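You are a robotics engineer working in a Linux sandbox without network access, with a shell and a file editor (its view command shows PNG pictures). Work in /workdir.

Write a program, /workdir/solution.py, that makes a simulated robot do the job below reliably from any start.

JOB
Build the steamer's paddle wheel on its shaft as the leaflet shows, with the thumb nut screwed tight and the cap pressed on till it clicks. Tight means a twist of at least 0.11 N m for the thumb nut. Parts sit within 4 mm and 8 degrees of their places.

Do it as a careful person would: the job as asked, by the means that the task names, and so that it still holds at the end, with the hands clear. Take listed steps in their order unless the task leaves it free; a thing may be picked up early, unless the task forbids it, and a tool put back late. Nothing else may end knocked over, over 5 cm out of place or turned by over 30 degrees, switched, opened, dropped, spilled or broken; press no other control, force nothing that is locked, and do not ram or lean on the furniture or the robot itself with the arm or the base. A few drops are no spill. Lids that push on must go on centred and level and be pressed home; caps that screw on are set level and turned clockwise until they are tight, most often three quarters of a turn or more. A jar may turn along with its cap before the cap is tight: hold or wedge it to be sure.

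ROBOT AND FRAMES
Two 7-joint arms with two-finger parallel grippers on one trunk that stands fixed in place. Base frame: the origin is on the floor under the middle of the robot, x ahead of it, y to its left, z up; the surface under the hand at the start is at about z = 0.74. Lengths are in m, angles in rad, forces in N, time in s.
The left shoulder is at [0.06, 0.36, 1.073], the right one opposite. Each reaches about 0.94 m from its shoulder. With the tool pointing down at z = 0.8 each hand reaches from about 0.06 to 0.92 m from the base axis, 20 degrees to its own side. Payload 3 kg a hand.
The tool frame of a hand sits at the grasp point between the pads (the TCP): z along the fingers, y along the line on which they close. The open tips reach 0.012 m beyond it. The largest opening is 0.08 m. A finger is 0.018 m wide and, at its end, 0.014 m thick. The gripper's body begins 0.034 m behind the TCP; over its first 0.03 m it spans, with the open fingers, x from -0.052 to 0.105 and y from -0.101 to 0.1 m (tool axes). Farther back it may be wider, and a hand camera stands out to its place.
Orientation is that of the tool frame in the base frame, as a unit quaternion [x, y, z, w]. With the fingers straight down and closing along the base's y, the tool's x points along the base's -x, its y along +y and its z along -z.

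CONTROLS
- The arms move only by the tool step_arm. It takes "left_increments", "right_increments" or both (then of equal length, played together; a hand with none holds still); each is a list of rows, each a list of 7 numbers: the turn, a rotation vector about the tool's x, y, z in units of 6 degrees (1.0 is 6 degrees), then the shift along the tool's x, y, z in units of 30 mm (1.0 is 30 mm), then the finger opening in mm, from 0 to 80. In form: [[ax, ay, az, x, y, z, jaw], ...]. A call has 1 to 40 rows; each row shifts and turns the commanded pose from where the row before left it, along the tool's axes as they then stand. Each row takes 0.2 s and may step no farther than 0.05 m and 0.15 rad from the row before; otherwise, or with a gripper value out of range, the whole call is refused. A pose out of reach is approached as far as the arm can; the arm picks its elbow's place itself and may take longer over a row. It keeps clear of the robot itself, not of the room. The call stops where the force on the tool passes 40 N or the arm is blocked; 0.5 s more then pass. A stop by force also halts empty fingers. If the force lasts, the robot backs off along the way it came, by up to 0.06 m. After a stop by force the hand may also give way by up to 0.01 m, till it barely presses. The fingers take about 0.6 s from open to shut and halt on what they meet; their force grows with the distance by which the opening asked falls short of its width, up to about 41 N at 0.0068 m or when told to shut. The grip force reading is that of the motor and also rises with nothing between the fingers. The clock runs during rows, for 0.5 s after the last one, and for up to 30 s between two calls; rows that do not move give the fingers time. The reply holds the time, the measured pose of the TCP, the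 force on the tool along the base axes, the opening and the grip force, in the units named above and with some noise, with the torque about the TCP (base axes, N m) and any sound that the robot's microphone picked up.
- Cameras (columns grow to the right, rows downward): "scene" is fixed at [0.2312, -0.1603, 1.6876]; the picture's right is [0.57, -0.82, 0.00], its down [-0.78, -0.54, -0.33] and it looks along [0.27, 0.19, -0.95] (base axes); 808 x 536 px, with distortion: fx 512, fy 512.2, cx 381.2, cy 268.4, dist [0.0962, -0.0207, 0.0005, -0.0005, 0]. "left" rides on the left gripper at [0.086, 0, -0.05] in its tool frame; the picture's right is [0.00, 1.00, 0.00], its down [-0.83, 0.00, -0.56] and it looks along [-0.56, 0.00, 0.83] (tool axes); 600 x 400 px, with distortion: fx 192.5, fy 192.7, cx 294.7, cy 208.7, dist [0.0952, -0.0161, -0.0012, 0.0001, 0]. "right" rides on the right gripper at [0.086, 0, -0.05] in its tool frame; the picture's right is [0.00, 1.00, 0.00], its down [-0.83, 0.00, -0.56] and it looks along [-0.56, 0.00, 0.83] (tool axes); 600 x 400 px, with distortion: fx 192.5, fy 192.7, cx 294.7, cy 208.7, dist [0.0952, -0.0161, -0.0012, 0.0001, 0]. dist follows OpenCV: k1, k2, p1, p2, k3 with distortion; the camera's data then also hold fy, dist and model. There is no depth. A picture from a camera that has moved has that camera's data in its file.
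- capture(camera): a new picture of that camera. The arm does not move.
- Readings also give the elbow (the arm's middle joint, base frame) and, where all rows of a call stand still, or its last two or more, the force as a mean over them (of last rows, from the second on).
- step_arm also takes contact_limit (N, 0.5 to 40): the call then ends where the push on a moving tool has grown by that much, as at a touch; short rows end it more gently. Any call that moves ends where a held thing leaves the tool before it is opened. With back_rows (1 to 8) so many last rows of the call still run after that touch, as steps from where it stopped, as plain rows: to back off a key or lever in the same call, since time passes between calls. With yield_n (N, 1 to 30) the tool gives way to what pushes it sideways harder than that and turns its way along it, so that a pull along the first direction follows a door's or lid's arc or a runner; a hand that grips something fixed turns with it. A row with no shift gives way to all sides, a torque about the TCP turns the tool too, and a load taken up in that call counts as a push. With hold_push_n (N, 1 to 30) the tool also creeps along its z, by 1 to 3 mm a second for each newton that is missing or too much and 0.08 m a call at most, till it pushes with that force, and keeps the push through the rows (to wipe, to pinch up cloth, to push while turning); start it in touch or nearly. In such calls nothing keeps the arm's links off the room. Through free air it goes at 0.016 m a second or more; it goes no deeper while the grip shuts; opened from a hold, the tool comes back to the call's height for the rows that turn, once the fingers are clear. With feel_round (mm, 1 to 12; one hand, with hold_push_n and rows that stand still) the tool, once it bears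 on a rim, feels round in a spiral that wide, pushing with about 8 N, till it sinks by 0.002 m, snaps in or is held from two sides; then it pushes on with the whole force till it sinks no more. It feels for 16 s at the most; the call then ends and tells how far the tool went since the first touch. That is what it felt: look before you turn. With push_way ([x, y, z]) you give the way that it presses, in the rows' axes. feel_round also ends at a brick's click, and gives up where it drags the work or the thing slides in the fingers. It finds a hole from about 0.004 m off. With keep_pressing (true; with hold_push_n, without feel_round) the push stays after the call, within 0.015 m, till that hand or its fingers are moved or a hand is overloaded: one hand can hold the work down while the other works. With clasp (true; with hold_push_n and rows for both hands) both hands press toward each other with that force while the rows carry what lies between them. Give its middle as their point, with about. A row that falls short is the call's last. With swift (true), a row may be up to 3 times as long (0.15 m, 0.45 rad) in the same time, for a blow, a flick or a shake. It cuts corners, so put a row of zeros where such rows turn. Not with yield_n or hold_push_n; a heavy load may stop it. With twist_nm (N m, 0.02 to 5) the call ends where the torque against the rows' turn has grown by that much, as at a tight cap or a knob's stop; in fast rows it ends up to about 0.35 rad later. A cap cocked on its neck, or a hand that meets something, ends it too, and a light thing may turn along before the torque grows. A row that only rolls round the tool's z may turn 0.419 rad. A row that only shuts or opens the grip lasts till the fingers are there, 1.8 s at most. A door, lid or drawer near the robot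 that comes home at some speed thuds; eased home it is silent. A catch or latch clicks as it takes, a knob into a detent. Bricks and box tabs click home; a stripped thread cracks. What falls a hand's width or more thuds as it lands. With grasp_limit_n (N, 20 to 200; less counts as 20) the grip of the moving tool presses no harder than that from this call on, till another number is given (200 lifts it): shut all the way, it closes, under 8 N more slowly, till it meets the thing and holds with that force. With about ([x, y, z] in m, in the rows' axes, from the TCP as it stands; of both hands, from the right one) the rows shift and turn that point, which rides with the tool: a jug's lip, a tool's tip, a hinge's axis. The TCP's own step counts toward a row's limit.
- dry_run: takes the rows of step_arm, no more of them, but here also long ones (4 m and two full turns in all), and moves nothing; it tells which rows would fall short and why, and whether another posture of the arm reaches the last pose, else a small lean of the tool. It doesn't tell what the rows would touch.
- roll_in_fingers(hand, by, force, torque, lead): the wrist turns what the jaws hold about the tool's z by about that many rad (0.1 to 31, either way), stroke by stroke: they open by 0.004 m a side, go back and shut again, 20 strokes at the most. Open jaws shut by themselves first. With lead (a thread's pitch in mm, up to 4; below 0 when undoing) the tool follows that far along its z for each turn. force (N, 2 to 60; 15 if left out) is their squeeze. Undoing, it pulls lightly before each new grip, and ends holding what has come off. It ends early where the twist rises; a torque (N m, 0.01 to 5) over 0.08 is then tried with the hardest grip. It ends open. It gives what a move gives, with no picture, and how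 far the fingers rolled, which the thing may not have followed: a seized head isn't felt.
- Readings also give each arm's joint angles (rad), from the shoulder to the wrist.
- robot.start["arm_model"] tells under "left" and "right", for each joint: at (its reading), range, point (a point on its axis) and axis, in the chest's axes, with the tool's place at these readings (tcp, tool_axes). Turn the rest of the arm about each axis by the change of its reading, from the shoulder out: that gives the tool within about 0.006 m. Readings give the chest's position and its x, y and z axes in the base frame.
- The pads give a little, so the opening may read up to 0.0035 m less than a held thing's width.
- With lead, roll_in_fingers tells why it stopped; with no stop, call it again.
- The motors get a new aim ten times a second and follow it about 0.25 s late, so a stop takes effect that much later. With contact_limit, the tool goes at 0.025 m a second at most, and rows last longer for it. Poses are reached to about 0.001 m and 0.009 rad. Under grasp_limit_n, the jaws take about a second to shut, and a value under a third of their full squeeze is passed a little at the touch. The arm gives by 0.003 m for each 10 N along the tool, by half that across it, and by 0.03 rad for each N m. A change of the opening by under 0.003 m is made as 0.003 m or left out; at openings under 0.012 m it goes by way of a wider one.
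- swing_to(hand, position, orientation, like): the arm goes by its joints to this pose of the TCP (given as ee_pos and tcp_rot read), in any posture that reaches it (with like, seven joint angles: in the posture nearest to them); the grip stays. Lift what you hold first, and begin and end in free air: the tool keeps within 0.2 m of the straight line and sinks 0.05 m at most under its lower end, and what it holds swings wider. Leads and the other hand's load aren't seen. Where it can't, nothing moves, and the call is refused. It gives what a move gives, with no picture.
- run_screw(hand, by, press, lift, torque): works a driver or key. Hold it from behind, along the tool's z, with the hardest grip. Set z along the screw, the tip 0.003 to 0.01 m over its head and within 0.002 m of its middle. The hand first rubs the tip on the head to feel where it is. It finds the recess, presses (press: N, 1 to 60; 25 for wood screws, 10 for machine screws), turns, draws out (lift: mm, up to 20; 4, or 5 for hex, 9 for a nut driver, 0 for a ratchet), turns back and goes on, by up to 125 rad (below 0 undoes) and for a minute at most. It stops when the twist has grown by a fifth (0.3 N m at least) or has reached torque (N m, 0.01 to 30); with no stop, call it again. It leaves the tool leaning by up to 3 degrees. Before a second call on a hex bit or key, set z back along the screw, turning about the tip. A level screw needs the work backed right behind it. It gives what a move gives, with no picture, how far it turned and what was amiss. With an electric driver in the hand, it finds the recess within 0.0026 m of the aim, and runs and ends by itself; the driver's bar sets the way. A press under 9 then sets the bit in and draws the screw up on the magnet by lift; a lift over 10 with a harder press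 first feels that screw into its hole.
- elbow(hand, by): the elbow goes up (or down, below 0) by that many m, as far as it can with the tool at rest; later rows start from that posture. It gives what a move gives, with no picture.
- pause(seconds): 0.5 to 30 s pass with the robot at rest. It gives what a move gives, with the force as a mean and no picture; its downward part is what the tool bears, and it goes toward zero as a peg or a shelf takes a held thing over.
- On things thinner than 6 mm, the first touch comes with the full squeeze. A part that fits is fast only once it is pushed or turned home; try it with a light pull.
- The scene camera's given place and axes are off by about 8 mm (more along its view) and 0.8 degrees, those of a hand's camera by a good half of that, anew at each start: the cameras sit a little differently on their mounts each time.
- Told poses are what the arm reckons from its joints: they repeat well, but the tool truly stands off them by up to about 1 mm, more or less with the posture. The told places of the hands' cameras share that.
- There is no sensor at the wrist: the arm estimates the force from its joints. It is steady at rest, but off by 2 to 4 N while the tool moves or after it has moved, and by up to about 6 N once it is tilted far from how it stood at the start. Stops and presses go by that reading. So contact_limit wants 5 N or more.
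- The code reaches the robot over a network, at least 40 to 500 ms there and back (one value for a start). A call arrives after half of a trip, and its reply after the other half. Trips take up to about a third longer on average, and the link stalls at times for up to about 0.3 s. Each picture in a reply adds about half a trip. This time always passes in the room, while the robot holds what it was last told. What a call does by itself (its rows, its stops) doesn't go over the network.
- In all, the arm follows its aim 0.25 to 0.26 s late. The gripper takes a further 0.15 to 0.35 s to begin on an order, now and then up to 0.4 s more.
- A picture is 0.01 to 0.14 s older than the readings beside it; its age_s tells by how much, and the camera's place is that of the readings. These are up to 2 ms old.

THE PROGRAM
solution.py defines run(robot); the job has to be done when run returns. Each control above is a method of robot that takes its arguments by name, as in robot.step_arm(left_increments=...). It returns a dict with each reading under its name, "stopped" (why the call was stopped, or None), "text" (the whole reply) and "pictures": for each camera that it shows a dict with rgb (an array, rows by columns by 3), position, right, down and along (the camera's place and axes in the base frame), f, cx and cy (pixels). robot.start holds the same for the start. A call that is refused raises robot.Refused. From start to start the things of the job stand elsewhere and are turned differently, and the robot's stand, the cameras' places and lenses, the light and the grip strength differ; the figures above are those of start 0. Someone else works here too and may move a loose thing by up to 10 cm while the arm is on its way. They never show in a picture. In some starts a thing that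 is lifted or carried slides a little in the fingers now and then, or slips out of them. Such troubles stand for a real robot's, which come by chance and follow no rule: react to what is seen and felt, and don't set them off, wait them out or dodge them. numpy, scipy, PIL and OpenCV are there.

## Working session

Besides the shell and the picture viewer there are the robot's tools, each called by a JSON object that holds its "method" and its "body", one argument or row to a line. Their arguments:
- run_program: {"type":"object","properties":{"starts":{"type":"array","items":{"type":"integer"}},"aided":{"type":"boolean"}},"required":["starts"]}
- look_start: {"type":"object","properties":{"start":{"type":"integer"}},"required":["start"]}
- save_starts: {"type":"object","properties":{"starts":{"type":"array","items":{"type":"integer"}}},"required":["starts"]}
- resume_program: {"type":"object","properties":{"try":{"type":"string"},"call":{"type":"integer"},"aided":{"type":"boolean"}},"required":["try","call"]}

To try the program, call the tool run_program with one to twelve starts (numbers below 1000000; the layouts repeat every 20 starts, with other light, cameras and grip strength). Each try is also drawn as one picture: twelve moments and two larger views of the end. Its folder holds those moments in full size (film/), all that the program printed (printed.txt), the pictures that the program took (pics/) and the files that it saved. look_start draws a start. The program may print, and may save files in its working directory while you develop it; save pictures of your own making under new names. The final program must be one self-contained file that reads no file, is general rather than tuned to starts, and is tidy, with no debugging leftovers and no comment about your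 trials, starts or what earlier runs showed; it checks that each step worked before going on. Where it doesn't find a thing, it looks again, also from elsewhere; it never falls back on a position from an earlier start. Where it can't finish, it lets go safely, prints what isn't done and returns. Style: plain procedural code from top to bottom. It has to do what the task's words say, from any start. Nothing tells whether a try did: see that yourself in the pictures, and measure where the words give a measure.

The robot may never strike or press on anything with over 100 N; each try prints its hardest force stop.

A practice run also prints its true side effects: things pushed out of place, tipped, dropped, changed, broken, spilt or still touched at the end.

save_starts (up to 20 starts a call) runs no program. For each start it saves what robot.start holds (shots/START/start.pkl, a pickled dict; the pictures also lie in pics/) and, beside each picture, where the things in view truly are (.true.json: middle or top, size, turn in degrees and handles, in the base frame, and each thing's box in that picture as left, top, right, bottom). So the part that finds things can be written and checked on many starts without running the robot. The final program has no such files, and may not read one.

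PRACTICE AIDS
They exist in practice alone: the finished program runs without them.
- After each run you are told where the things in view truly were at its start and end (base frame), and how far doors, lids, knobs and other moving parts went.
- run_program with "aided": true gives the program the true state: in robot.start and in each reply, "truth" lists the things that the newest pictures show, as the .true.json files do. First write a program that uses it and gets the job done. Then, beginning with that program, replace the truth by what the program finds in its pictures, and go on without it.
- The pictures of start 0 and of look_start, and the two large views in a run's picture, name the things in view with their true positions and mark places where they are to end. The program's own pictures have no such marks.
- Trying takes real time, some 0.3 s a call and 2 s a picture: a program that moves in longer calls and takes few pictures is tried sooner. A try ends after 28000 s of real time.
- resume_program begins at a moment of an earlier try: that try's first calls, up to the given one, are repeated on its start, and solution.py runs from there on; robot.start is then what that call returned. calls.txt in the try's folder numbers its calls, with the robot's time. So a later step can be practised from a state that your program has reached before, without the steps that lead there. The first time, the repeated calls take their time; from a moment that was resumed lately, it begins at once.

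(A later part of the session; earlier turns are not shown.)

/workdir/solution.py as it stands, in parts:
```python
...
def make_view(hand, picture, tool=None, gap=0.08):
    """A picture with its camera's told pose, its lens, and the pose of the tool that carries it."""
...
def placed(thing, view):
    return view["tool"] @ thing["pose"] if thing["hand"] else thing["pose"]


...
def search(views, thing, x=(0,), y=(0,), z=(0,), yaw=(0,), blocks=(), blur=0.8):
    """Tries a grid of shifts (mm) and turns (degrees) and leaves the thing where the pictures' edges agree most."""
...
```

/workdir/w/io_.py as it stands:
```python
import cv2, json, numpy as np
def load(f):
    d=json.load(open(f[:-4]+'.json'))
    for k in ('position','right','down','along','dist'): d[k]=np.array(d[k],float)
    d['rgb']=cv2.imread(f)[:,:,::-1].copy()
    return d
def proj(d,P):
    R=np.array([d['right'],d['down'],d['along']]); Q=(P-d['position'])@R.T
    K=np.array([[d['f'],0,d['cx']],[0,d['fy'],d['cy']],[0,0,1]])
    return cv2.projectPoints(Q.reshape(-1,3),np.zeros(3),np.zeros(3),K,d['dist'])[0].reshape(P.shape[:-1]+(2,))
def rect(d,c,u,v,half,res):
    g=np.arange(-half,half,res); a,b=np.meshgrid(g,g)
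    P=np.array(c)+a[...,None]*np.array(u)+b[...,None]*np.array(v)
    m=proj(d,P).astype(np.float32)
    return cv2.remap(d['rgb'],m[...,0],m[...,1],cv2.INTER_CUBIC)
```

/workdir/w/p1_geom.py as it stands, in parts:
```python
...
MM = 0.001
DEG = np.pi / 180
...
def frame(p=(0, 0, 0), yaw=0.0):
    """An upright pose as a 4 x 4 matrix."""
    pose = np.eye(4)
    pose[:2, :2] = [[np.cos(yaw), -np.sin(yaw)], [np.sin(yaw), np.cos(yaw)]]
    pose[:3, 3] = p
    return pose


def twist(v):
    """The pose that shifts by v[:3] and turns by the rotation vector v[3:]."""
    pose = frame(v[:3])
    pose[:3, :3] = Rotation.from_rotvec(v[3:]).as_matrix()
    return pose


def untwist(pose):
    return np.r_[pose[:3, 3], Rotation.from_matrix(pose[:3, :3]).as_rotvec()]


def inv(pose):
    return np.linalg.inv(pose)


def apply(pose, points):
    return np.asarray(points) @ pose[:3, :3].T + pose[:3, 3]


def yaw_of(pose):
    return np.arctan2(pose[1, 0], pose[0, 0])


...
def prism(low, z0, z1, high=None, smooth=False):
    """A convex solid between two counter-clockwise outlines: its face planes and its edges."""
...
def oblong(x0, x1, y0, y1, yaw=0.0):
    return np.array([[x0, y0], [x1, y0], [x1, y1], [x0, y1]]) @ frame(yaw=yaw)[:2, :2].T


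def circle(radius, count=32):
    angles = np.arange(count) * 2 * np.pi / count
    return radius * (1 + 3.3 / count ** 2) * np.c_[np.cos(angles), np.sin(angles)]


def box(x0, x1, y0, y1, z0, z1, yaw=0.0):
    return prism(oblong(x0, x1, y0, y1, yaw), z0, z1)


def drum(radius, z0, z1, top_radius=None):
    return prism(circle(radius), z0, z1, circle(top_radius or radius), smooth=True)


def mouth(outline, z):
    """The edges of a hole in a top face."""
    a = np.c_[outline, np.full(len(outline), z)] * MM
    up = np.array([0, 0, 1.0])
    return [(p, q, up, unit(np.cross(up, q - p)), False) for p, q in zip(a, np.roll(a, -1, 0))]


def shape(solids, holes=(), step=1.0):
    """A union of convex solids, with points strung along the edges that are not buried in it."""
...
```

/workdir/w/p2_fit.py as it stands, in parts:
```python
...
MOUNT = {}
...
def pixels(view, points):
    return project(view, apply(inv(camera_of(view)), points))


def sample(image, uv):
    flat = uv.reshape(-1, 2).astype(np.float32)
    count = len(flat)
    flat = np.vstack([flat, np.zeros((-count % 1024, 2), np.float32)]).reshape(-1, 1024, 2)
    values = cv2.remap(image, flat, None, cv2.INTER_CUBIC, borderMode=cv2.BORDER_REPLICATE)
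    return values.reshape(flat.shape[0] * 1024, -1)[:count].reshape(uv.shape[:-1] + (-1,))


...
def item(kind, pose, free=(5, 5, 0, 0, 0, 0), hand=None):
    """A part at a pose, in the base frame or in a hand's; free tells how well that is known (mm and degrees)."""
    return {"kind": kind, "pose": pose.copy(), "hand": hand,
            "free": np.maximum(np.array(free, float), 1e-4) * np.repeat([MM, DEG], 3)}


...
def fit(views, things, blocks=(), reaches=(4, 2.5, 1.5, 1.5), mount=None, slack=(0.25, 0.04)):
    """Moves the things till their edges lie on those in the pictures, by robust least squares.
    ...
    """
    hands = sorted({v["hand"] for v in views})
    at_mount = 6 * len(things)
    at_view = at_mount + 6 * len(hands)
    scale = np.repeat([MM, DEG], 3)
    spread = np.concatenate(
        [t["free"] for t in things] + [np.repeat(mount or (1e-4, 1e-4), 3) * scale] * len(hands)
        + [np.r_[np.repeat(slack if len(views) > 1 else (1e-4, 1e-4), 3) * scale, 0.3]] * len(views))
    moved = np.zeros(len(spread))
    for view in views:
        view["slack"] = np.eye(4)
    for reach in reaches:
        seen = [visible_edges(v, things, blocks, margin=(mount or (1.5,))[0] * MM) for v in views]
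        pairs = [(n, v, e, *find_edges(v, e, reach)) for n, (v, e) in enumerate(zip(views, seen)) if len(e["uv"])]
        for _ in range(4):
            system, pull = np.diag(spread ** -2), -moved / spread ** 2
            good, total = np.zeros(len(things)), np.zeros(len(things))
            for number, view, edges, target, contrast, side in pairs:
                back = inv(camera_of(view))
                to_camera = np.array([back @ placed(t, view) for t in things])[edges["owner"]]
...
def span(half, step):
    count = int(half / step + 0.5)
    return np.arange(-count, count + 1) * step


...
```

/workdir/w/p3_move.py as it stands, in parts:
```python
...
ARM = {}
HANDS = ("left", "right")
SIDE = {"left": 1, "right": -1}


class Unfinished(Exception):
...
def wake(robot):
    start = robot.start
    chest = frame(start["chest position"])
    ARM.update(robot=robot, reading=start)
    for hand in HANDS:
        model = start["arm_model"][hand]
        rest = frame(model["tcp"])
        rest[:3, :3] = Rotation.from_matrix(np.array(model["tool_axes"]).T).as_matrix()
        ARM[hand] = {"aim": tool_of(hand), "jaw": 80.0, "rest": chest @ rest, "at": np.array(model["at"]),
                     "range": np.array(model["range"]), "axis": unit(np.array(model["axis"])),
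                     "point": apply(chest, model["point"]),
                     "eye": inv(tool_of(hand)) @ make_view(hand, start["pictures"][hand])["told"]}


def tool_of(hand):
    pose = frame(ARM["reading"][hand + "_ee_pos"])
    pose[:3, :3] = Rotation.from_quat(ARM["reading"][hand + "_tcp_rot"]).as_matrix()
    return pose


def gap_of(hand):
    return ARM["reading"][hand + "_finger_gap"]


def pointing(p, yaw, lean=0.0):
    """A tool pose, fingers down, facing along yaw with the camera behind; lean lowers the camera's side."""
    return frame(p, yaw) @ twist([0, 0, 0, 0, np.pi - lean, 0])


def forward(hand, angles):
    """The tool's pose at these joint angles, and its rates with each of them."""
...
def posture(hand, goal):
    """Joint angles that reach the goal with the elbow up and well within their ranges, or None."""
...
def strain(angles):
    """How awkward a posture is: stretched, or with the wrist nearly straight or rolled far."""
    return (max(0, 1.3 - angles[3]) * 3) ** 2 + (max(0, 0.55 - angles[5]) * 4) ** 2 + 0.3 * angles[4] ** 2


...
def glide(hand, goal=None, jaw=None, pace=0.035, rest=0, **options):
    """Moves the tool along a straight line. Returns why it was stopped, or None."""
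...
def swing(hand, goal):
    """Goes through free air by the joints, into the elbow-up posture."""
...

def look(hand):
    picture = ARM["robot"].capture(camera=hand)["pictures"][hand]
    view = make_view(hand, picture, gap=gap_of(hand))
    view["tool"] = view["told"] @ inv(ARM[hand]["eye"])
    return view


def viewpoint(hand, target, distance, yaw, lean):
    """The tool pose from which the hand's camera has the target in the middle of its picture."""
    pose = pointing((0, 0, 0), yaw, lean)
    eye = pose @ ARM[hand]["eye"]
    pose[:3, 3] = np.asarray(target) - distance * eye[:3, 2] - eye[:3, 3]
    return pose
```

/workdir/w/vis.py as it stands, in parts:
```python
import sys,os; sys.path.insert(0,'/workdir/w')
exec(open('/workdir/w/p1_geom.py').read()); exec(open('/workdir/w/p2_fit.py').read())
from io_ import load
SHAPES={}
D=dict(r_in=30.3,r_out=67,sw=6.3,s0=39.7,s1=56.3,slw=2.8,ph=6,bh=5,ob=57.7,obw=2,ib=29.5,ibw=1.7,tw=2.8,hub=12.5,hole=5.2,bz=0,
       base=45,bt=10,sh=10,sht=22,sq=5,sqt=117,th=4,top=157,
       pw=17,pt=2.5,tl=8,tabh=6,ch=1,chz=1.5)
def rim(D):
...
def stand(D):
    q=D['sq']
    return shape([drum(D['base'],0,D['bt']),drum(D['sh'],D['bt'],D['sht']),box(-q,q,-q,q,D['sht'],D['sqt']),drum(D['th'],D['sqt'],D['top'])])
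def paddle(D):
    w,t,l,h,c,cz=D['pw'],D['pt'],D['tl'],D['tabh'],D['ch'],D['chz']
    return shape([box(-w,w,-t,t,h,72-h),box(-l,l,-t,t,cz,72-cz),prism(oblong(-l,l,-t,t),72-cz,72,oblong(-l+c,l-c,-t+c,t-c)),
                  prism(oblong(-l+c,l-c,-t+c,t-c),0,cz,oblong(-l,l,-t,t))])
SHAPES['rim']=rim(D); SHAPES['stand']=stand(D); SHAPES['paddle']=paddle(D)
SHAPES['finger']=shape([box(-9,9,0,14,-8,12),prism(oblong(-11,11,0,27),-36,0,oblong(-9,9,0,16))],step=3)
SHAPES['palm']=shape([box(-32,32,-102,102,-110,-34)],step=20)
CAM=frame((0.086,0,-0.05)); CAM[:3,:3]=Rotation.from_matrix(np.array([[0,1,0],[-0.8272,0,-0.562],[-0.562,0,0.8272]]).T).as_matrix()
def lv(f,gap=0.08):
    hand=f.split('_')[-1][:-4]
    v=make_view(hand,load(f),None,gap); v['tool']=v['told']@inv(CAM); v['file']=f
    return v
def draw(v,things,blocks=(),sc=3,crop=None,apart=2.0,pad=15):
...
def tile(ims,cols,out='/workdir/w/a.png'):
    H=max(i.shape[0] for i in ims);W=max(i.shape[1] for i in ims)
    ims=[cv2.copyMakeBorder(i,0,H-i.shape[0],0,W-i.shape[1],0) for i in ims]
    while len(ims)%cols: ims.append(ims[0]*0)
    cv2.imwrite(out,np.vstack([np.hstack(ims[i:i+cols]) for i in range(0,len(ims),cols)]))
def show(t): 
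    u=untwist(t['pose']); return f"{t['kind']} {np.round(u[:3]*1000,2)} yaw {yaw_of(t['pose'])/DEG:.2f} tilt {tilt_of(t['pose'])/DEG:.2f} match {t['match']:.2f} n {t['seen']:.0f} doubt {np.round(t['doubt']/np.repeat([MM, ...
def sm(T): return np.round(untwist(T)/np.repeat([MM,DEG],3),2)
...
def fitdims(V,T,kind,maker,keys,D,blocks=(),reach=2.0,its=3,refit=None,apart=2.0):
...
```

```bash
cd /workdir; cat >> w/p1_geom.py <<'E'


def rim_shape():
    solids = [drum(12.5, 0, 18)]
    for yaw in np.arange(8) * np.pi / 4:
        solids += [box(30, 39.8, -6.4, 6.4, 0, 6, yaw), box(56.2, 67, -6.4, 6.4, 0, 6, yaw),
                   box(30, 67, 2.7, 6.4, 0, 6, yaw), box(30, 67, -6.4, -2.7, 0, 6, yaw),
                   box(11, 31, -2.95, 2.95, 0.6, 5.4, yaw),
                   box(57.15, 61.15, -22.5, 22.5, 0.6, 5.4, yaw + np.pi / 8),
                   box(29.45, 33.35, -9, 9, 0.6, 5.4, yaw + np.pi / 8)]
    return shape(solids, mouth(oblong(-5.1, 5.1, -5.1, 5.1), 18), 1.5)


SQUARE = oblong(-4.85, 4.85, -4.85, 4.85)
TAB, TAB_END = oblong(-8, 8, -2.5, 2.5), oblong(-6.75, 6.75, -1.25, 1.25)
SHAPES = {
    "stand": shape([drum(45, 0, 14), drum(12, 14, 26), prism(SQUARE, 26, 119), prism(SQUARE, 119, 122, 0.8 * SQUARE),
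                    drum(3.8, 122, 157)]),
    "rim": rim_shape(),
    "paddle": shape([box(-17, 17, -2.5, 2.5, 6, 66), prism(TAB, 2, 70), prism(TAB, 70, 72, TAB_END),
                     prism(TAB_END, 0, 2, TAB)]),
    "sleeve": shape([drum(11, 0, 48)], mouth(circle(7.35), 48)),
    "pulley": shape([drum(22, 0, 1), drum(18, 1, 11), drum(22, 11, 12)], mouth(oblong(-5.1, 5.1, -5.1, 5.1), 12)),
    "collar": shape([drum(11, 0, 10)], mouth(circle(4.15), 10)),
    "nut": shape([drum(8.6, 0, 4.5), drum(13, 4.5, 13.2), drum(13, 13.2, 14, 12.2)], mouth(circle(4.15), 14)),
    "cap": shape([drum(8, 0, 11.5), drum(8, 11.5, 15, 6.4)]),
    "peg": shape([drum(6, 0, 20)]),
    "rack": shape([box(-120, 120, -20, 20, 0, 8)], step=4),
    "finger": shape([box(-9, 9, 0, 14, -8, 12), prism(oblong(-11, 11, 0, 27), -36, 0, oblong(-9, 9, 0, 16))], step=3),
    "palm": shape([box(-32, 32, -102, 102, -110, -34)], step=20),
}
E
python3 - <<'E'
s=open('/workdir/w/p2_fit.py').read()
s=s.replace('''    moved = np.zeros(len(spread))
    for view in views:
        view["slack"] = np.eye(4)
''','''    moved = np.concatenate([np.zeros(at_view)] + [np.r_[untwist(v["slack"]), v["bias"]] for v in views])
''')
open('/workdir/w/p2_fit.py','w').write(s)
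s=open('/workdir/w/vis.py').read()
s=s.replace("SHAPES={}\n","").replace("SHAPES['rim']=rim(D); SHAPES['stand']=stand(D); SHAPES['paddle']=paddle(D)\n","")
open('/workdir/w/vis.py','w').write(s)
E
python3 - <<'E'
import json,glob,numpy as np
# rack geometry relative to the board
for s in range(20):
    T={}
    for f in glob.glob(f'/workdir/shots/{s}/pics/*.true.json'):
        for t in json.load(open(f))['things']: T[(t['name'],tuple(t['centre']))]=t
    P=[t for t in T.values() if t['name']=='paddle board']
    print(s,{t['yaw'] for t in P},end='; ')
E
cat > w/t6.py <<'E'
from vis import *
import glob
ims=[]
for r in ('008_start21','008_start22','008_start24'):
  for f in sorted(glob.glob(f'runs/{r}/pics/*.png'))[3:5]:
    v=lv(f); g=np.stack(np.meshgrid(np.arange(.55,-.5,-.002),np.arange(.95,.25,-.002)),-1)[...,::-1]
    P=np.dstack([g,np.full(g.shape[:2],.749)])
    ims.append(sample(v['smooth'],pixels(v,P)).clip(0,255).astype(np.uint8)[:,:,::-1])
tile(ims,2)
E
python3 w/t6.py
```

```text
0 {-93.0}; 1 {-89.0}; 2 {-96.0}; 3 {-90.0}; 4 {-91.0}; 5 {-90.0}; 6 {-94.0}; 7 {-90.0}; 8 {-88.0}; 9 {-91.0}; 10 {-95.0}; 11 {-90.0}; 12 {-90.0}; 13 {-87.0}; 14 {-93.0}; 15 {-91.0}; 16 {-91.0}; 17 {-90.0}; 18 {-84.0}; 19 {-92.0}; 
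```

View /workdir/w/a.png

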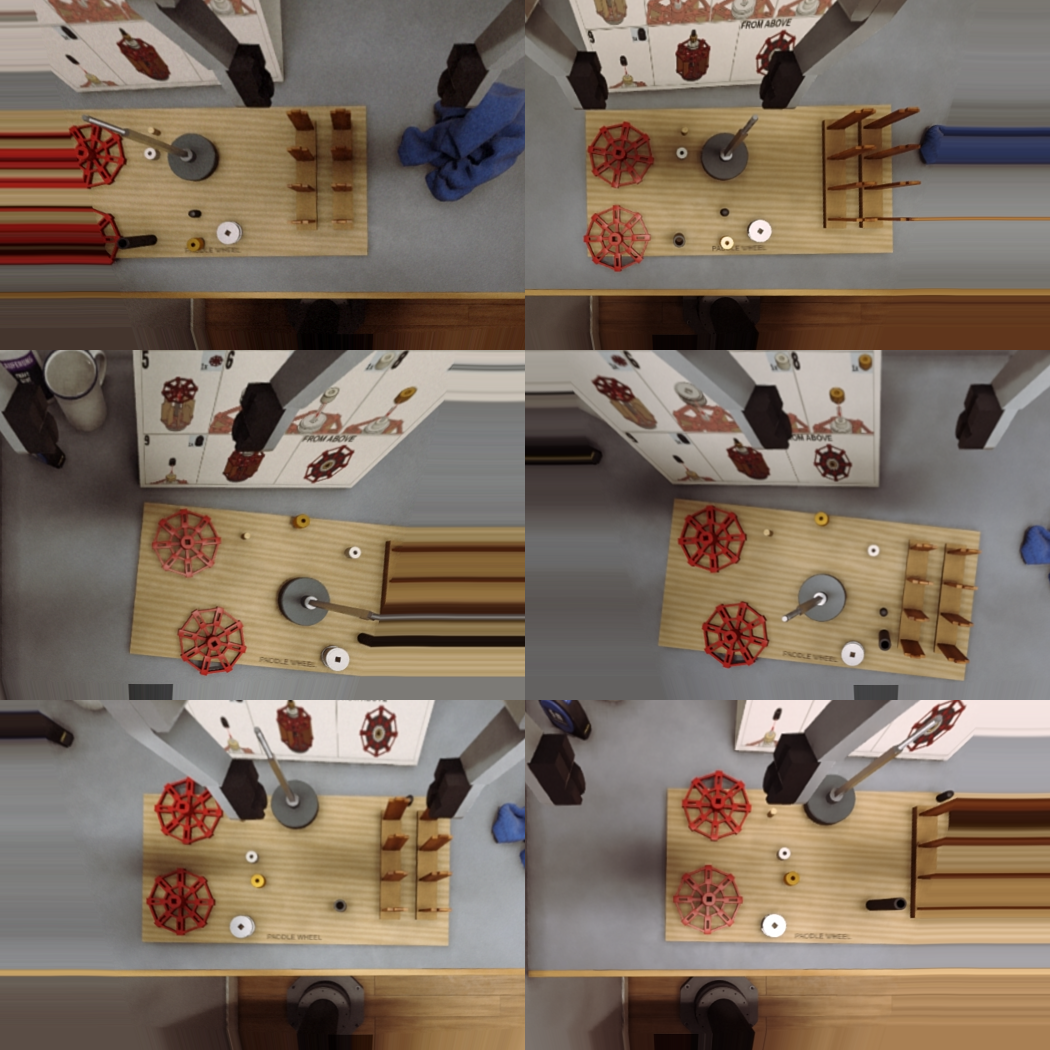

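```bash
cd /workdir; python3 - <<'E'
s=open('/workdir/w/p1_geom.py').read()
s=s.replace('''    "peg":''','''    "board": shape([box(-150, 150, -310, 310, -6, 0)], step=4),
    "peg":''')
open('/workdir/w/p1_geom.py','w').write(s)
E
cat > w/t7.py <<'E'
from vis import *
import glob,time
BOARD_Z=0.749
def plan_view(views,x,y,z):
    points=np.dstack([*np.meshgrid(x,y,indexing='ij'),np.full((len(x),len(y)),z)])
    out=[]
    for view in views:
        uv=pixels(view,points); h,w=view['rgb'].shape[:2]
        ok=(uv>2).all(2)&(uv<[w-3,h-3]).all(2)
        out.append(np.where(ok[...,None],sample(view['smooth'],uv),np.nan))
    return np.array(out)
ims=[]
for r in ('008_start21','008_start22','008_start24'):
    V=[lv(f) for f in sorted(glob.glob(f'runs/{r}/pics/*.png'))[3:]]
    MOUNT.clear()
    x,y=np.arange(.25,.95,.004),np.arange(-.5,.6,.004)
    C=plan_view(V[:2],x,y,BOARD_Z)+1
    warm=np.log((C[...,0]+C[...,1])/2/C[...,2])
    grey=np.nanpercentile(warm,25,axis=(1,2),keepdims=True)
    wood=np.nansum(np.where(warm-grey>0.25,1,np.where(np.isnan(warm),0,-1)),0).astype(np.float32)
    ims.append(np.dstack([(wood*60+128).astype(np.uint8)]*3))
    best=[]
    for yaw in np.arange(-15,15.1,1.5)*DEG:
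        g=np.dstack(np.meshgrid(span(0.22,.004),span(0.37,.004),indexing='ij'))@frame(yaw=yaw)[:2,:2]
        d=(np.abs(g)-[.15,.31]).max(2)
        k=np.where(d<0,1,np.where(d<0.04,-1,0)).astype(np.float32)
        sc=cv2.filter2D(wood,-1,k,borderType=cv2.BORDER_CONSTANT); i,j=np.unravel_index(sc.argmax(),sc.shape)
        best.append((sc.max()/(k>0).sum(),x[i],y[j],yaw))
    b=max(best); print(np.round(b,3))
    B=item('board',frame((b[1],b[2],BOARD_Z),b[3]),(5,5,0.5,0,0,2)); t=time.time()
    fit(V,[B],reaches=(10,6,3,2),mount=(4,0.5),slack=(0.5,0.05))
    print(show(B),time.time()-t); print([sm(CAM@MOUNT[h]@inv(CAM)) for h in MOUNT])
    def board(D): return shape([box(-D['a'],D['a'],-D['b'],D['b'],-D['t'],0)],step=4)
    fitdims(V,[B],'board',board,['a','b'],dict(a=150,b=310,t=6),its=3,refit=lambda:fit(V,[B],reaches=(3,2),mount=(4,0.5)))
    ims+=[draw(v,[B],sc=1,crop=(0,0,600,400),apart=2) for v in (V[0],V[4])]
tile(ims,3)
E
python3 w/t7.py
```

```text
[2.28  0.586 0.124 0.026]
board [587.27 126.12 748.87] yaw 0.68 tilt 0.00 match 0.92 n 4661 doubt [2.48 2.47 0.49 0.   0.   0.17] 0.1488029956817627
[array([ 4.76,  1.25, -6.54, -0.51,  0.09,  0.  ]), array([-0.68, -1.69, -0.62, -0.14,  0.07, -0.08])]
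{'a': 149.96, 'b': 310.05} mad 0.125
{'a': 149.93, 'b': 310.09} mad 0.125
{'a': 149.9, 'b': 310.13} mad 0.125
[ 2.06   0.47  -0.036 -0.105]
board [470.78 -32.88 749.07] yaw -6.02 tilt 0.00 match 0.93 n 4893 doubt [2.47 2.47 0.49 0.   0.   0.12] 0.16320419311523438
[array([-3.87, -2.3 ,  2.73, -0.25, -0.75,  0.46]), array([ 1.96,  0.65,  0.17, -0.3 , -0.04, -0.39])]
{'a': 149.99, 'b': 310.01} mad 0.097
{'a': 149.98, 'b': 310.02} mad 0.099
{'a': 149.97, 'b': 310.02} mad 0.099
[ 2.225  0.614 -0.04   0.   ]
board [613.33 -40.62 749.04] yaw -0.91 tilt 0.00 match 0.90 n 4545 doubt [2.47 2.47 0.49 0.   0.   0.14] 0.1640760898590088
[array([-1.91,  1.67,  5.99,  0.05,  0.22,  0.14]), array([ 0.84, -1.58, -3.55, -0.18,  0.09,  0.14])]
{'a': 149.98, 'b': 310.02} mad 0.115
{'a': 149.96, 'b': 310.03} mad 0.114
{'a': 149.95, 'b': 310.04} mad 0.117/workdir/w/t7.py:18: RuntimeWarning: invalid value encountered in log
  warm=np.log((C[...,0]+C[...,1])/2/C[...,2])
```

View /workdir/w/a.png

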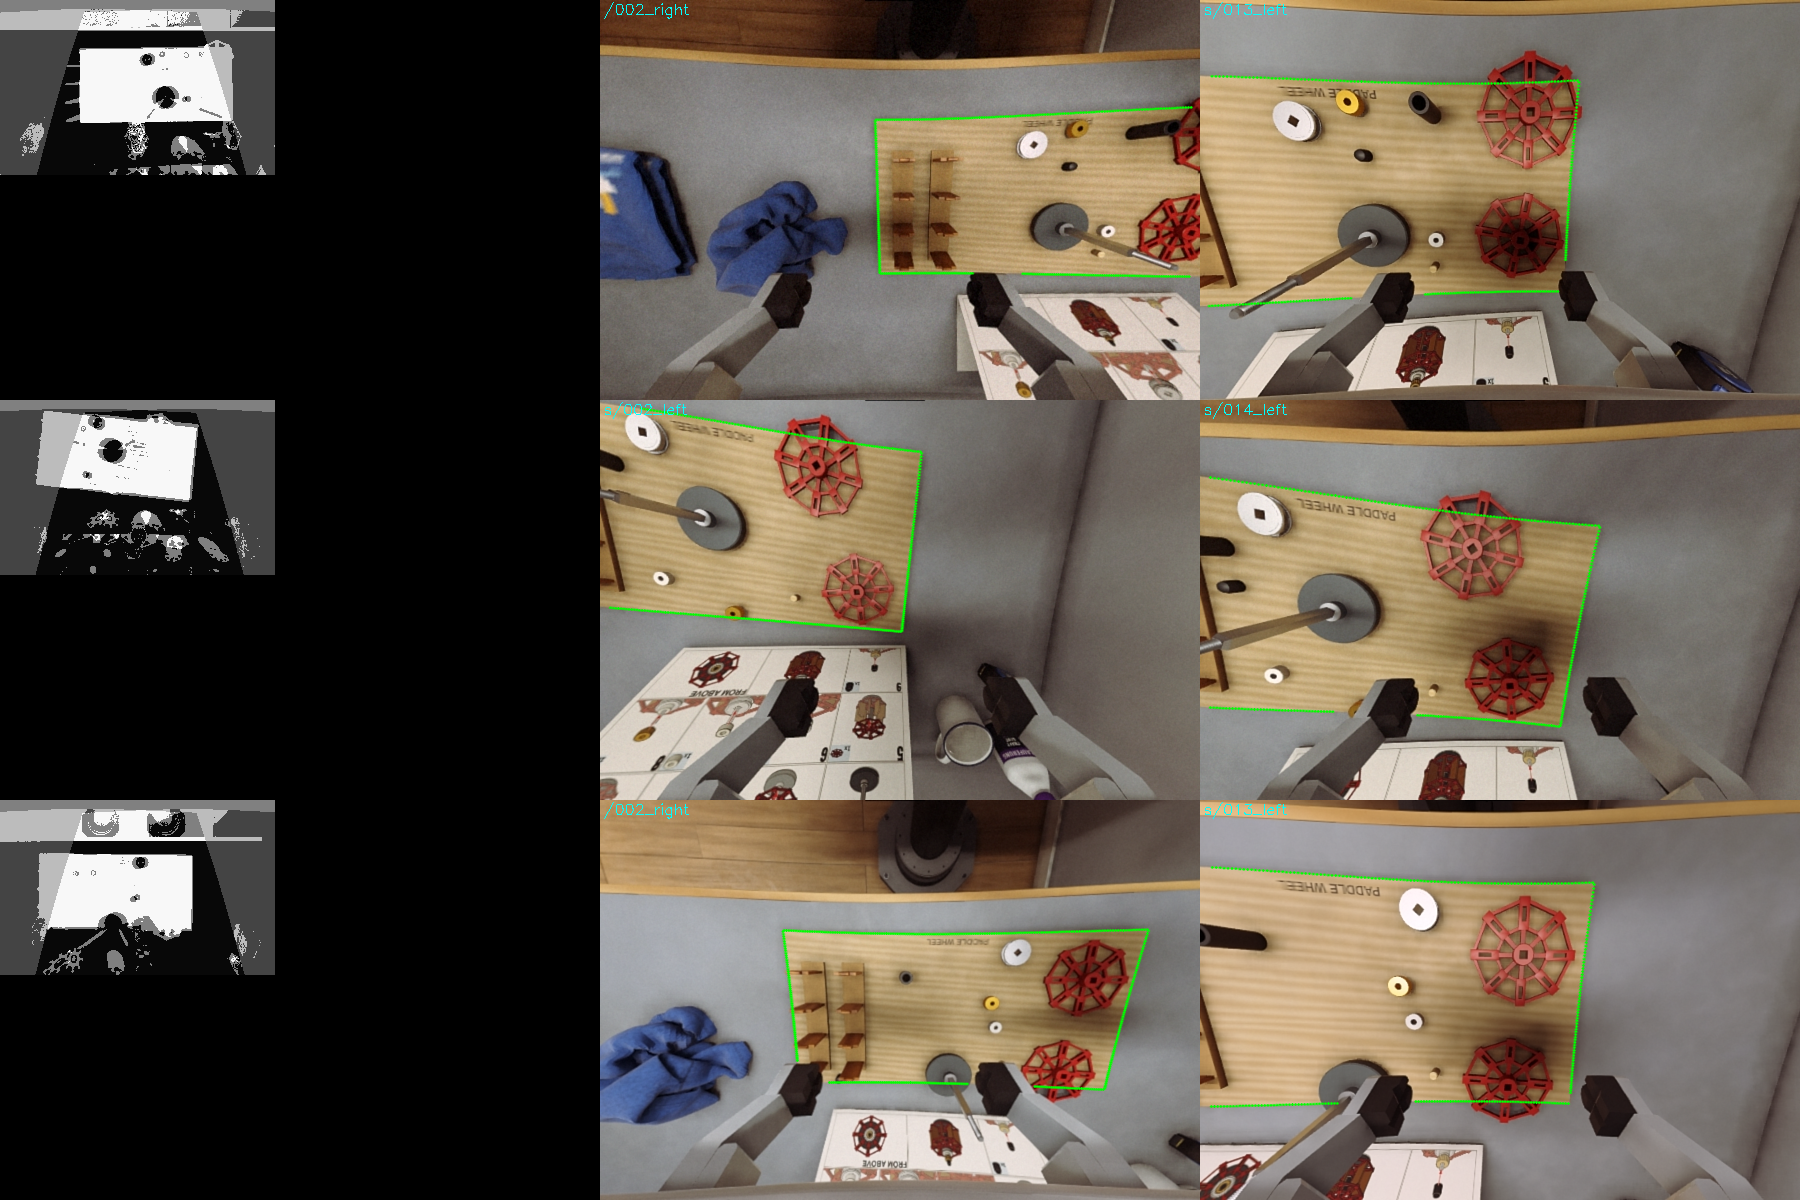

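```bash
cd /workdir; python3 - <<'E'
s=open('/workdir/w/p1_geom.py').read()
s=s.replace('''def rim_shape():''','''def joined(pieces):
    """One shape out of several, each at its pose."""
    models = []
    for kind, pose in pieces:
        model = dict(SHAPES[kind], point=apply(pose, SHAPES[kind]["point"]), planes=SHAPES[kind]["planes"] @ inv(pose))
        model.update({key: model[key] @ pose[:3, :3].T for key in ("along", "n1", "n2")})
        model["first"] = model["first"] + sum(len(m["planes"]) for m in models)
        models.append(model)
    return {key: np.concatenate([m[key] for m in models]) for key in models[0]}


def rim_shape():''')
s=s.replace('''def yaw_of(pose):''','''def raised(pose, height):
    return frame((0, 0, height)) @ pose


def yaw_of(pose):''')
open('/workdir/w/p1_geom.py','w').write(s)

s=open('/workdir/w/p3_move.py').read()
s=s.replace('''SIDE = {"left": 1, "right": -1}
''','''SIDE = {"left": 1, "right": -1}
EYE = twist([0.086, 0, -0.05, 0, -0.5968, 0]) @ frame(yaw=np.pi / 2)
''')
s=s.replace('''                     "point": apply(chest, model["point"]),
                     "eye": inv(tool_of(hand)) @ make_view(hand, start["pictures"][hand])["told"]}''','''                     "point": apply(chest, model["point"]), "load": None}''')
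a=s.index('def look(hand):')
s=s[:a]+'''def look(hand):
    """A new picture from the hand's camera, placed by the same readings that the moves go by."""
    view = make_view(hand, ARM["robot"].capture(camera=hand)["pictures"][hand], gap=gap_of(hand))
    view["tool"] = view["told"] @ inv(EYE)
    view["tool"][:3, 3] = tool_of(hand)[:3, 3]
    view["told"] = view["tool"] @ EYE
    return view


def viewpoint(target, distance, yaw, lean):
    """The tool pose from which the hand's camera has the target in the middle of its picture."""
    pose = pointing((0, 0, 0), yaw, lean)
    eye = pose @ EYE
    pose[:3, 3] = np.asarray(target) - distance * eye[:3, 2] - eye[:3, 3]
    return pose
'''
open('/workdir/w/p3_move.py','w').write(s)
E
cat > w/p4_plan.py <<'E'


# ---------------------------------------------------------------- room for the hand

BOARD_Z = 0.749
FREE_Z = BOARD_Z + 0.18
WORLD = {"board": item("board", frame((0.7, 0, BOARD_Z))), "fixed": [], "parts": [], "built": [], "wheel": None}
BODY = [(-32, 32, -102, 102, -100, -34), (-52, 0, -20, 20, -100, -45), (30, 110, -26, 26, -85, -33),
        (-55, 55, -55, 55, -200, -100), (-95, 95, -95, 95, -300, -200)]
LEAFLET = np.array([(0.18 + 0.4 * h, y, h) for h in np.arange(0, 0.28, 0.015) for y in span(0.35, 0.015)])


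def hand_boxes(jaw):
    """The low and high corners of the boxes that hold the hand, in the tool's frame."""
    finger = [(-9, 9, jaw / 2, jaw / 2 + 15, -10, 12), (-11, 11, jaw / 2, jaw / 2 + 27, -36, -10)]
    boxes = np.array(BODY + finger + [(x0, x1, -y1, -y0, z0, z1) for x0, x1, y0, y1, z0, z1 in finger]) * MM
    return boxes[:, 0::2], boxes[:, 1::2]


def obstacles(but=()):
    """Points on everything that stands on the board, and on the leaflet behind it."""
    clouds = [apply(WORLD["board"]["pose"], LEAFLET)]
    for thing in WORLD["fixed"] + WORLD["parts"] + [WORLD["wheel"]] * bool(WORLD["wheel"]):
        if not thing["hand"] and not any(thing is other for other in but):
            clouds.append(apply(thing["pose"], SHAPES[thing["kind"]]["point"]))
    points = np.vstack(clouds)
    return points[np.unique(np.round(points / (4 * MM)), axis=0, return_index=True)[1]]


def room(pose, jaw, points):
    """How far the hand at this pose is from the nearest of the points, and its body from the board."""
    low, high = hand_boxes(jaw)
    local = apply(inv(pose), points)
    local = local[(np.abs(local[:, :2]) < 0.15).all(1), None]
    gaps = np.linalg.norm(np.maximum(np.maximum(low - local, local - high), 0), axis=2)
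    lowest = pose[2, 3] + np.minimum(low * pose[2, :3], high * pose[2, :3]).sum(1)
    return min(gaps.min(initial=0.04), lowest[:len(BODY)].min() - BOARD_Z)


def effort(hand, pose, jaw, points):
    """How bad a pose is to work at; infinite where it is out of reach or has no room."""
    clear = room(pose, jaw, points)
    angles = posture(hand, pose) if clear > 2.5 * MM else None
    if angles is None or posture(hand, raised(pose, max(0.04, FREE_Z + 0.06 - pose[2, 3]))) is None:
        return np.inf
    return strain(angles) + (max(0, 0.018 - clear) / 0.007) ** 2 + 0.03 * (angles[6] + np.pi / 4) ** 2


def hanging(hand, pose):
    """How far the hand and its load reach below the TCP."""
    load = ARM[hand]["load"]
    points = np.array([[0, 0, 0.015], [0.11, 0, -0.033]])
    if load:
        points = np.vstack([points, apply(load["pose"], SHAPES[load["kind"]]["point"])])
    return -(points @ pose[2, :3]).min()


def travel(hand, goal, jaw=None):
    """Goes up, across in the free air over the board, and down to the goal."""
    start, ends = ARM[hand]["aim"], []
    for extra in np.arange(0, 0.1, 0.015):
        ends = [raised(p, max(0, FREE_Z + extra + hanging(hand, p) - p[2, 3])) for p in (start, goal)]
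        first, last = (posture(hand, p) for p in ends)
        if first is None or last is None:
            break
        way = [forward(hand, first + t * (last - first))[0] for t in np.linspace(0.1, 0.9, 7)]
        leaflet = apply(WORLD["board"]["pose"], LEAFLET)
        if all(p[2, 3] - hanging(hand, p) > FREE_Z - 0.004 and room(p, 80, leaflet) > 0.005 for p in way):
            break
    if ends[0][2, 3] > start[2, 3] + 2 * MM:
        glide(hand, ends[0], pace=0.045)
    swing(hand, ends[1])
    return glide(hand, goal, jaw)


def take_turn(hand):
    """Parks the other hand out of this one's way."""
    other = HANDS[hand == "left"]
    berth = pointing((0.36, 0.42 * SIDE[other], 1.05), 0)
    if np.linalg.norm(tool_of(other)[:3, 3] - berth[:3, 3]) > 0.02:
        travel(other, berth)
E
cat > w/p5_find.py <<'E'


# ---------------------------------------------------------------- finding the things

def plan_view(views, x, y, z):
    """The views' colours on a level grid; NaN where a view does not show it."""
    points = np.dstack([*np.meshgrid(x, y, indexing="ij"), np.full((len(x), len(y)), z)])
    colours = []
    for view in views:
        uv = pixels(view, points)
        height, width = view["rgb"].shape[:2]
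        shown = (uv > 2).all(2) & (uv < [width - 3, height - 3]).all(2)
        colours.append(np.where(shown[..., None], np.maximum(sample(view["smooth"], uv), 0) + 2, np.nan))
    return np.array(colours)


def find_board(views):
    """The wooden board: the oblong that is warmer in colour than the table round it."""
    step = 0.004
    x, y = np.arange(0.25, 0.95, step), np.arange(-0.55, 0.6, step)
    colours = plan_view(views, x, y, BOARD_Z)
    warmth = np.log(colours[..., :2].mean(3) / colours[..., 2])
    wood = np.nansum(np.sign(warmth - np.nanpercentile(warmth, 25, axis=(1, 2), keepdims=True) - 0.25), 0)
    guesses = []
    for yaw in span(24, 1.5) * DEG:
        grid = np.dstack(np.meshgrid(span(0.3, step), span(0.4, step), indexing="ij")) @ frame(yaw=yaw)[:2, :2]
        outside = (np.abs(grid) - [0.15, 0.31]).max(2)
        score = cv2.filter2D(wood, -1, np.sign(-outside) * (outside < 0.04), borderType=cv2.BORDER_CONSTANT)
        i, j = np.unravel_index(score.argmax(), score.shape)
        guesses.append((score.max(), x[i], y[j], yaw))
    _, x, y, yaw = max(guesses)
    board = item("board", frame((x, y, BOARD_Z), yaw), (5, 5, 0.3, 0, 0, 2))
    fit(views, [board], reaches=(10, 6, 3, 2), mount=(4, 0.5))
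    return board


def view_from(hand, target, distance, yaw, lean):
    """A view of the target from the reachable side that is nearest to the one asked for."""
    points = obstacles()
    poses = [(viewpoint(target, distance, yaw + turn, lean), turn) for turn in span(180, 15) * DEG]
    costs = [effort(hand, pose, 80, points) + 3 * abs(turn) for pose, turn in poses]
    travel(hand, poses[np.argmin(costs)][0])
    return look(hand)


def survey():
    """Looks the board over with both hands, and finds how their cameras sit."""
    views = []
    for hand in sorted(HANDS, key=lambda h: SIDE[h] * tool_of(h)[1, 3]):
        travel(hand, viewpoint((0.62, 0.03 + 0.25 * SIDE[hand], BOARD_Z), 0.4, 0, -22 * DEG))
        views.append(look(hand))
    board = WORLD["board"] = find_board(views)
    for hand in ("right", "left"):
        take_turn(hand)
        for x, y, yaw, lean in ((0.04, 0.17, 0, -22), (0, 0.05, 70, -5), (-0.02, 0.17, 150, -15)):
            target = apply(board["pose"], (x, y * SIDE[hand], 0))
            views.append(view_from(hand, target, 0.29, -yaw * SIDE[hand] * DEG, lean * DEG))
    fit(views, [board], reaches=(10, 6, 3, 2), mount=(4, 0.5))
    return views
E
cat > w/p6_job.py <<'E'


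# ---------------------------------------------------------------- handling the parts

# For each kind of part: the height of the grip over its foot and its width there (mm), and the turn that repeats it.
GRIP = {"rim": (20, 25, 90), "sleeve": (49, 22, 0), "paddle": (64, 5, 180), "pulley": (14, 44, 90),
        "collar": (14, 22, 0), "nut": (15.5, 26, 0), "cap": (15.5, 16, 0)}
SEAT = {"rim": 26, "sleeve": 44, "paddle": 26, "top rim": 92, "pulley": 110, "collar": 122, "nut": 132, "cap": 146}
SHAFT_TIP = 0.157
PADDLE_LEAN = 18 * DEG


def others(*things):
    """What else is known to stand about, as shapes that may hide these things."""
    near = [t for t in WORLD["fixed"] + WORLD["parts"] + [WORLD["wheel"]]
            if not t["hand"] and not any(t is thing for thing in things)]
    return [(SHAPES[t["kind"]], t["pose"]) for t in near]


def grasp_pose(part, yaw, lean):
    return pointing(apply(part["pose"], (0, 0, GRIP[part["kind"]][0] * MM)), yaw, lean)


def plan_grasp(part, hands, leans):
    """The hand, yaw and lean with which the part is best taken, and how hard that is."""
    points, jaw = obstacles(but=[part]), GRIP[part["kind"]][1] + 12
    yaws = yaw_of(part["pose"]) + np.array([0, np.pi]) if part["kind"] == "paddle" else span(172.5, 15) * DEG
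    return min((effort(hand, grasp_pose(part, yaw, lean), jaw, points) + 3 * abs(lean), hand, yaw, lean)
               for hand in hands for yaw in yaws for lean in leans)


def pick(part, hand, yaw, lean):
    kind = part["kind"]
    width = GRIP[kind][1]
    take_turn(hand)
    travel(hand, raised(grasp_pose(part, yaw, lean), 0.05), jaw=width + 12)
    views = [look(hand)]
    search(views, part, span(5, 1), span(5, 1), yaw=span(6, 1.5) if GRIP[kind][2] else (0,), blocks=others(part))
    part["free"] = item(kind, part["pose"], (3, 3, 0.4, 0, 0, 3 * bool(GRIP[kind][2])))["free"]
    fit(views, [part], others(part))
    goal = grasp_pose(part, yaw, lean)
    glide(hand, raised(goal, 0.015))
    glide(hand, goal, pace=0.005, contact_limit=8)
    views.append(look(hand))
    fit(views, [part], others(part), reaches=(2, 1.5))
    glide(hand, jaw=0)
    part.update(pose=inv(tool_of(hand)) @ part["pose"], hand=hand)
    part["pose"][1, 3] -= apply(part["pose"], (0, 0, GRIP[kind][0] * MM))[1]
    ARM[hand]["load"] = part
    glide(hand, raised(ARM[hand]["aim"], 0.012), pace=0.006)


def seat_pose(seat, turn=0.0):
    return WORLD["wheel"]["pose"] @ seat @ frame(yaw=turn)


def plan_seat(part, seat):
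    """The turn about its own axis at which the held part is best brought to its seat."""
    points = obstacles(but=[WORLD["wheel"]])
    turns = [0] if part["kind"] == "paddle" else np.arange(0, 360, GRIP[part["kind"]][2] or 15) * DEG
    poses = [seat_pose(seat, turn) @ inv(part["pose"]) for turn in turns]
    return min((effort(part["hand"], raised(p, max(0, BOARD_Z + 0.12 - p[2, 3]) * (part["kind"] != "paddle")), 40,
                       points), turn) for p, turn in zip(poses, turns))


def line_up(part, seat, turn, entry):
    """Brings the held part's foot just over where it enters, steering by pictures of both."""
    hand, wheel = part["hand"], WORLD["wheel"]
    part["free"] = item(part["kind"], part["pose"], (0.6, 0.6, 0.4, 0.3, 0.3, 1 * bool(GRIP[part["kind"]][2])))["free"]

    def over(height):
        return raised(seat_pose(seat, turn), entry - seat[2, 3] + height) @ inv(part["pose"])

    travel(hand, over(0.025))
    views = [look(hand)]
    search(views, wheel, span(4, 1), span(4, 1), yaw=span(4, 2), blocks=[(SHAPES[part["kind"]], placed(part, views[0]))])
    wheel["free"] = item("wheel", wheel["pose"], (2, 2, 0.4, 0, 0, 2))["free"]
    fit(views, [wheel, part], others(wheel))
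    glide(hand, over(0.005), pace=0.01)
    views.append(look(hand))
    fit(views, [wheel, part], others(wheel), reaches=(2, 1.5))


def let_go(hand, rise=0.04):
    part = ARM[hand]["load"]
    glide(hand, jaw=GRIP[part["kind"]][1] + 12)
    part.update(pose=tool_of(hand) @ part["pose"], hand=None)
    ARM[hand]["load"] = None
    glide(hand, raised(ARM[hand]["aim"], rise), pace=0.02)


def build_in(part, seat):
    WORLD["parts"] = [p for p in WORLD["parts"] if p is not part]
    WORLD["built"].append((part["kind"], seat))
    SHAPES["wheel"] = joined(WORLD["built"])


def put_on(part, seat):
    hand, kind = part["hand"], part["kind"]
    turn = plan_seat(part, seat)[1]
    line_up(part, seat, turn, seat[2, 3] + 6 * MM if kind == "paddle" else SHAFT_TIP)
    goal = seat_pose(seat, turn) @ inv(part["pose"])
    if kind != "paddle":
        goal = raised(goal, max(0, BOARD_Z + SHAFT_TIP - 0.032 - goal[2, 3]))
    glide(hand, goal, pace=0.005, contact_limit=7)
    let_go(hand)
    views = [look(hand)]
    part["pose"] = seat_pose(seat, turn)
    part["free"] = item(kind, part["pose"], (1, 1, 3, 2, 2, 3 * bool(GRIP[kind][2])))["free"]
    search(views, part, z=np.arange(-2, 30, 1.0), blocks=others(part))
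    fit(views, [WORLD["wheel"], part], others(part, WORLD["wheel"]))
    build_in(part, seat)
E
cat > w/dev.py <<'E'


# ======================= DEV HARNESS
import pickle, time, base64, zlib, sys
np.set_printoptions(suppress=True, linewidth=220)
DEV = {"n": 0, "truth": {}, "views": [], "loud": 1}
NAMES = {'wheel shaft stand': 'stand', 'wheel rim': 'rim', 'spacer sleeve': 'sleeve', 'paddle board': 'paddle',
         'belt pulley': 'pulley', 'thrust collar': 'collar', 'thumb nut': 'nut', 'shaft cap': 'cap'}
def sm(T): return np.round(untwist(T) / np.repeat([MM, DEG], 3), 1)
def r1(v, k=1): return np.round(np.array(v) * k, 1)
class Spy:
    def __init__(s, robot): s.r = robot; s.start = robot.start; s.Refused = robot.Refused
    def __getattr__(s, name):
        def f(**kw):
            DEV["n"] += 1; t = time.time()
            r = getattr(s.r, name)(**kw)
            DEV["last"] = r.get("truth") or DEV.get("last")
            hand = kw.get("hand") or kw.get("camera") or [k for k in kw if k.endswith("increments")][0].split("_")[0]
            if name != "capture":
                known = ("time_s", "left_", "right_", "chest")
                extra = [l for l in r["text"].split("\n") if l and not l.startswith(known)]
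                opts = {k: v for k, v in kw.items() if not k.endswith("increments") and k not in ("hand", "position", "orientation", "like")}
                if opts or extra or r["stopped"] or DEV["loud"] > 1:
                    print(f"#{DEV['n']} t{r['time_s']:.0f} {name} {hand[0]} {opts} p{r1(r[hand + '_ee_pos'], 1000)} F{r1(r[hand + '_contact_force'])} Tz{r[hand + '_ft_torque'][2]:.2f} gap{r[hand + '_finger_gap'] * 1000:.1f} gf{r[hand + '_gripper_force']:.0f}", r["stopped"] or "", *extra)
            return r
        return f
_look, _fit = look, fit
def look(hand):
    v = _look(hand); v["n"] = DEV["n"]
    DEV["views"].append({k: v[k] for k in ("n", "hand", "told", "tool", "gap")})
    pickle.dump(DEV["views"], open("views.pkl", "wb"))
    return v
def fit(views, things, blocks=(), **kw):
    before = [t["pose"].copy() for t in things]
    _fit(views, things, blocks, **kw)
    if not DEV["loud"]: return
    DEV.setdefault("fits", []).append({"views": [(v["n"], v["slack"], v["bias"]) for v in views], "before": before, "things": [dict(t) for t in things], "built": list(WORLD["built"]), "mount": dict(MOUNT), "kw": kw,
        "blocks": [([k for k in SHAPES if SHAPES[k] is b][0], p) for b, p in blocks]})
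    pickle.dump(DEV["fits"], open("fits.pkl", "wb"))
    print(f" fit{len(DEV['fits']) - 1}", [v["n"] for v in views][-3:], *[f"| {t['kind']} {'in ' + str(sm(t['pose'] @ twist([0,0,0,0,np.pi,0]))) if t['hand'] else str(r1(t['pose'][:3, 3], 1000)) + f' y{yaw_of(t['pose']) / DEG:.1f}'} d{sm(inv(b) @ t['pose'])} m{t['match']:.2f} n{t['seen']:.0f}" for t, b in list(zip(things, before))[:3]])
def save(name):
    arm = {k: v for k, v in ARM.items() if k not in ("robot", "reading")}
    pickle.dump((arm, MOUNT, WORLD, DEV["n"], DEV["views"], {k: v for k, v in ARM["reading"].items() if k != "pictures"}), open(f"state_{name}.pkl", "wb"))
    print(f"== saved {name} at call {DEV['n']} t{ARM['reading']['time_s']:.0f}")
def restore(robot):
    arm, mount, world, DEV["n"], DEV["views"], reading = pickle.loads(zlib.decompress(base64.b64decode(STATE)))
    ARM.update(arm, robot=Spy(robot), reading=reading); MOUNT.update(mount); WORLD.update(world)
    SHAPES["wheel"] = joined(WORLD["built"])
def truth(kind):
    return [(r1(t["centre"], 1000), t["yaw"], t["tilt"]) for t in DEV["last"] or [] if NAMES.get(t["name"]) == kind]
def part_of(kind): return [p for p in WORLD["parts"] if p["kind"] == kind][0]
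def seat_of(name): return frame((0, 0, SEAT[name] * MM))
E
cat > w/mk.py <<'E'
"""mk.py main.py [state.pkl] -> solution.py"""
import sys,glob,base64,zlib
s=''.join(open(f).read() for f in sorted(glob.glob('/workdir/w/p[0-9]_*.py')))
if len(sys.argv)>1:
    s+=open('/workdir/w/dev.py').read()
    if len(sys.argv)>2: s+='STATE=%r\n'%base64.b64encode(zlib.compress(open(sys.argv[2],'rb').read())).decode()
    s+=open(sys.argv[1]).read()
compile(s,'solution.py','exec'); open('/workdir/solution.py','w').write(s); print(len(s.split('\n')),'lines')
E
python3 --version
cat > w/m1.py <<'E'

def run(robot):
    wake(Spy(robot))
    _l=globals()['_look']
    def spy_look(hand):
        import copy
        class R:
            def capture(s,**k):
                s.r=real.capture(**k); return s.r
        real=ARM['robot']; ARM['robot']=r=R(); v=_l(hand); ARM['robot']=real
        print('  cam-ee',hand[0],r1(np.array(r.r['pictures'][hand]['position'])-v['told'][:3,3],1000)); return v
    globals()['_look']=spy_look
    views=survey()
    print([sm(EYE@MOUNT[h]@inv(EYE)) for h in HANDS],[sm(v['slack'])[:3] for v in views])
    for t in robot.start['truth']:
        k=NAMES.get(t['name'])
        if not k: continue
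        it=item(k,frame((*t['centre'][:2],t['foot_top_z'][0]),t['yaw']*DEG),(2,2,0.5,0,0,2))
        if k=='stand': WORLD['built']=[('stand',np.eye(4))]; SHAPES['wheel']=joined(WORLD['built']); it['kind']='wheel'; WORLD['wheel']=it
        elif not any(np.linalg.norm(p['pose']-it['pose'])<0.005 for p in WORLD['parts']): WORLD['parts'].append(it)
    b=WORLD['board']['pose']
    WORLD['fixed']=[item('peg',b@frame((.1,.11,0)))]+[item('rack',b@frame((.01,y,0))) for y in (-.19,-.262)]
    print(len(WORLD['parts']),r1(apply(inv(b),np.mean([p['pose'][:3,3] for p in WORLD['parts'] if p['kind']=='paddle'],0)),1000))
    save('survey')
    for kind in ('rim','sleeve'):
        p=part_of(kind); plan=plan_grasp(p,HANDS,[0]); print(plan)
        pick(p,*plan[1:]); print('gap',gap_of(plan[1])); save(kind+'_held')
        put_on(p,seat_of(kind)); print(truth(kind),truth('stand')); save(kind)
E
python3 w/mk.py w/m1.py
```

```text
Python 3.13.15
858 lines
```

```bash
cd /workdir; python3 - <<'E'
import sys; sys.path.insert(0,'w')
import solution as S, numpy as np, pickle, time
from vis import CAM
print(np.round(S.EYE-CAM,4))
class R: pass
r=R(); r.start=pickle.load(open('shots/0/start.pkl','rb')); S.wake(r)
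t=time.time(); P=S.obstacles(); print(len(P),S.effort('left',S.pointing((.5,.2,.8),0),30,P),time.time()-t)
E
```

```text
[[ 0.  0. -0.  0.]
 [-0.  0.  0.  0.]
 [ 0. -0. -0.  0.]
 [ 0.  0.  0.  0.]]
893 0.879978338962405 0.002927064895629883
```

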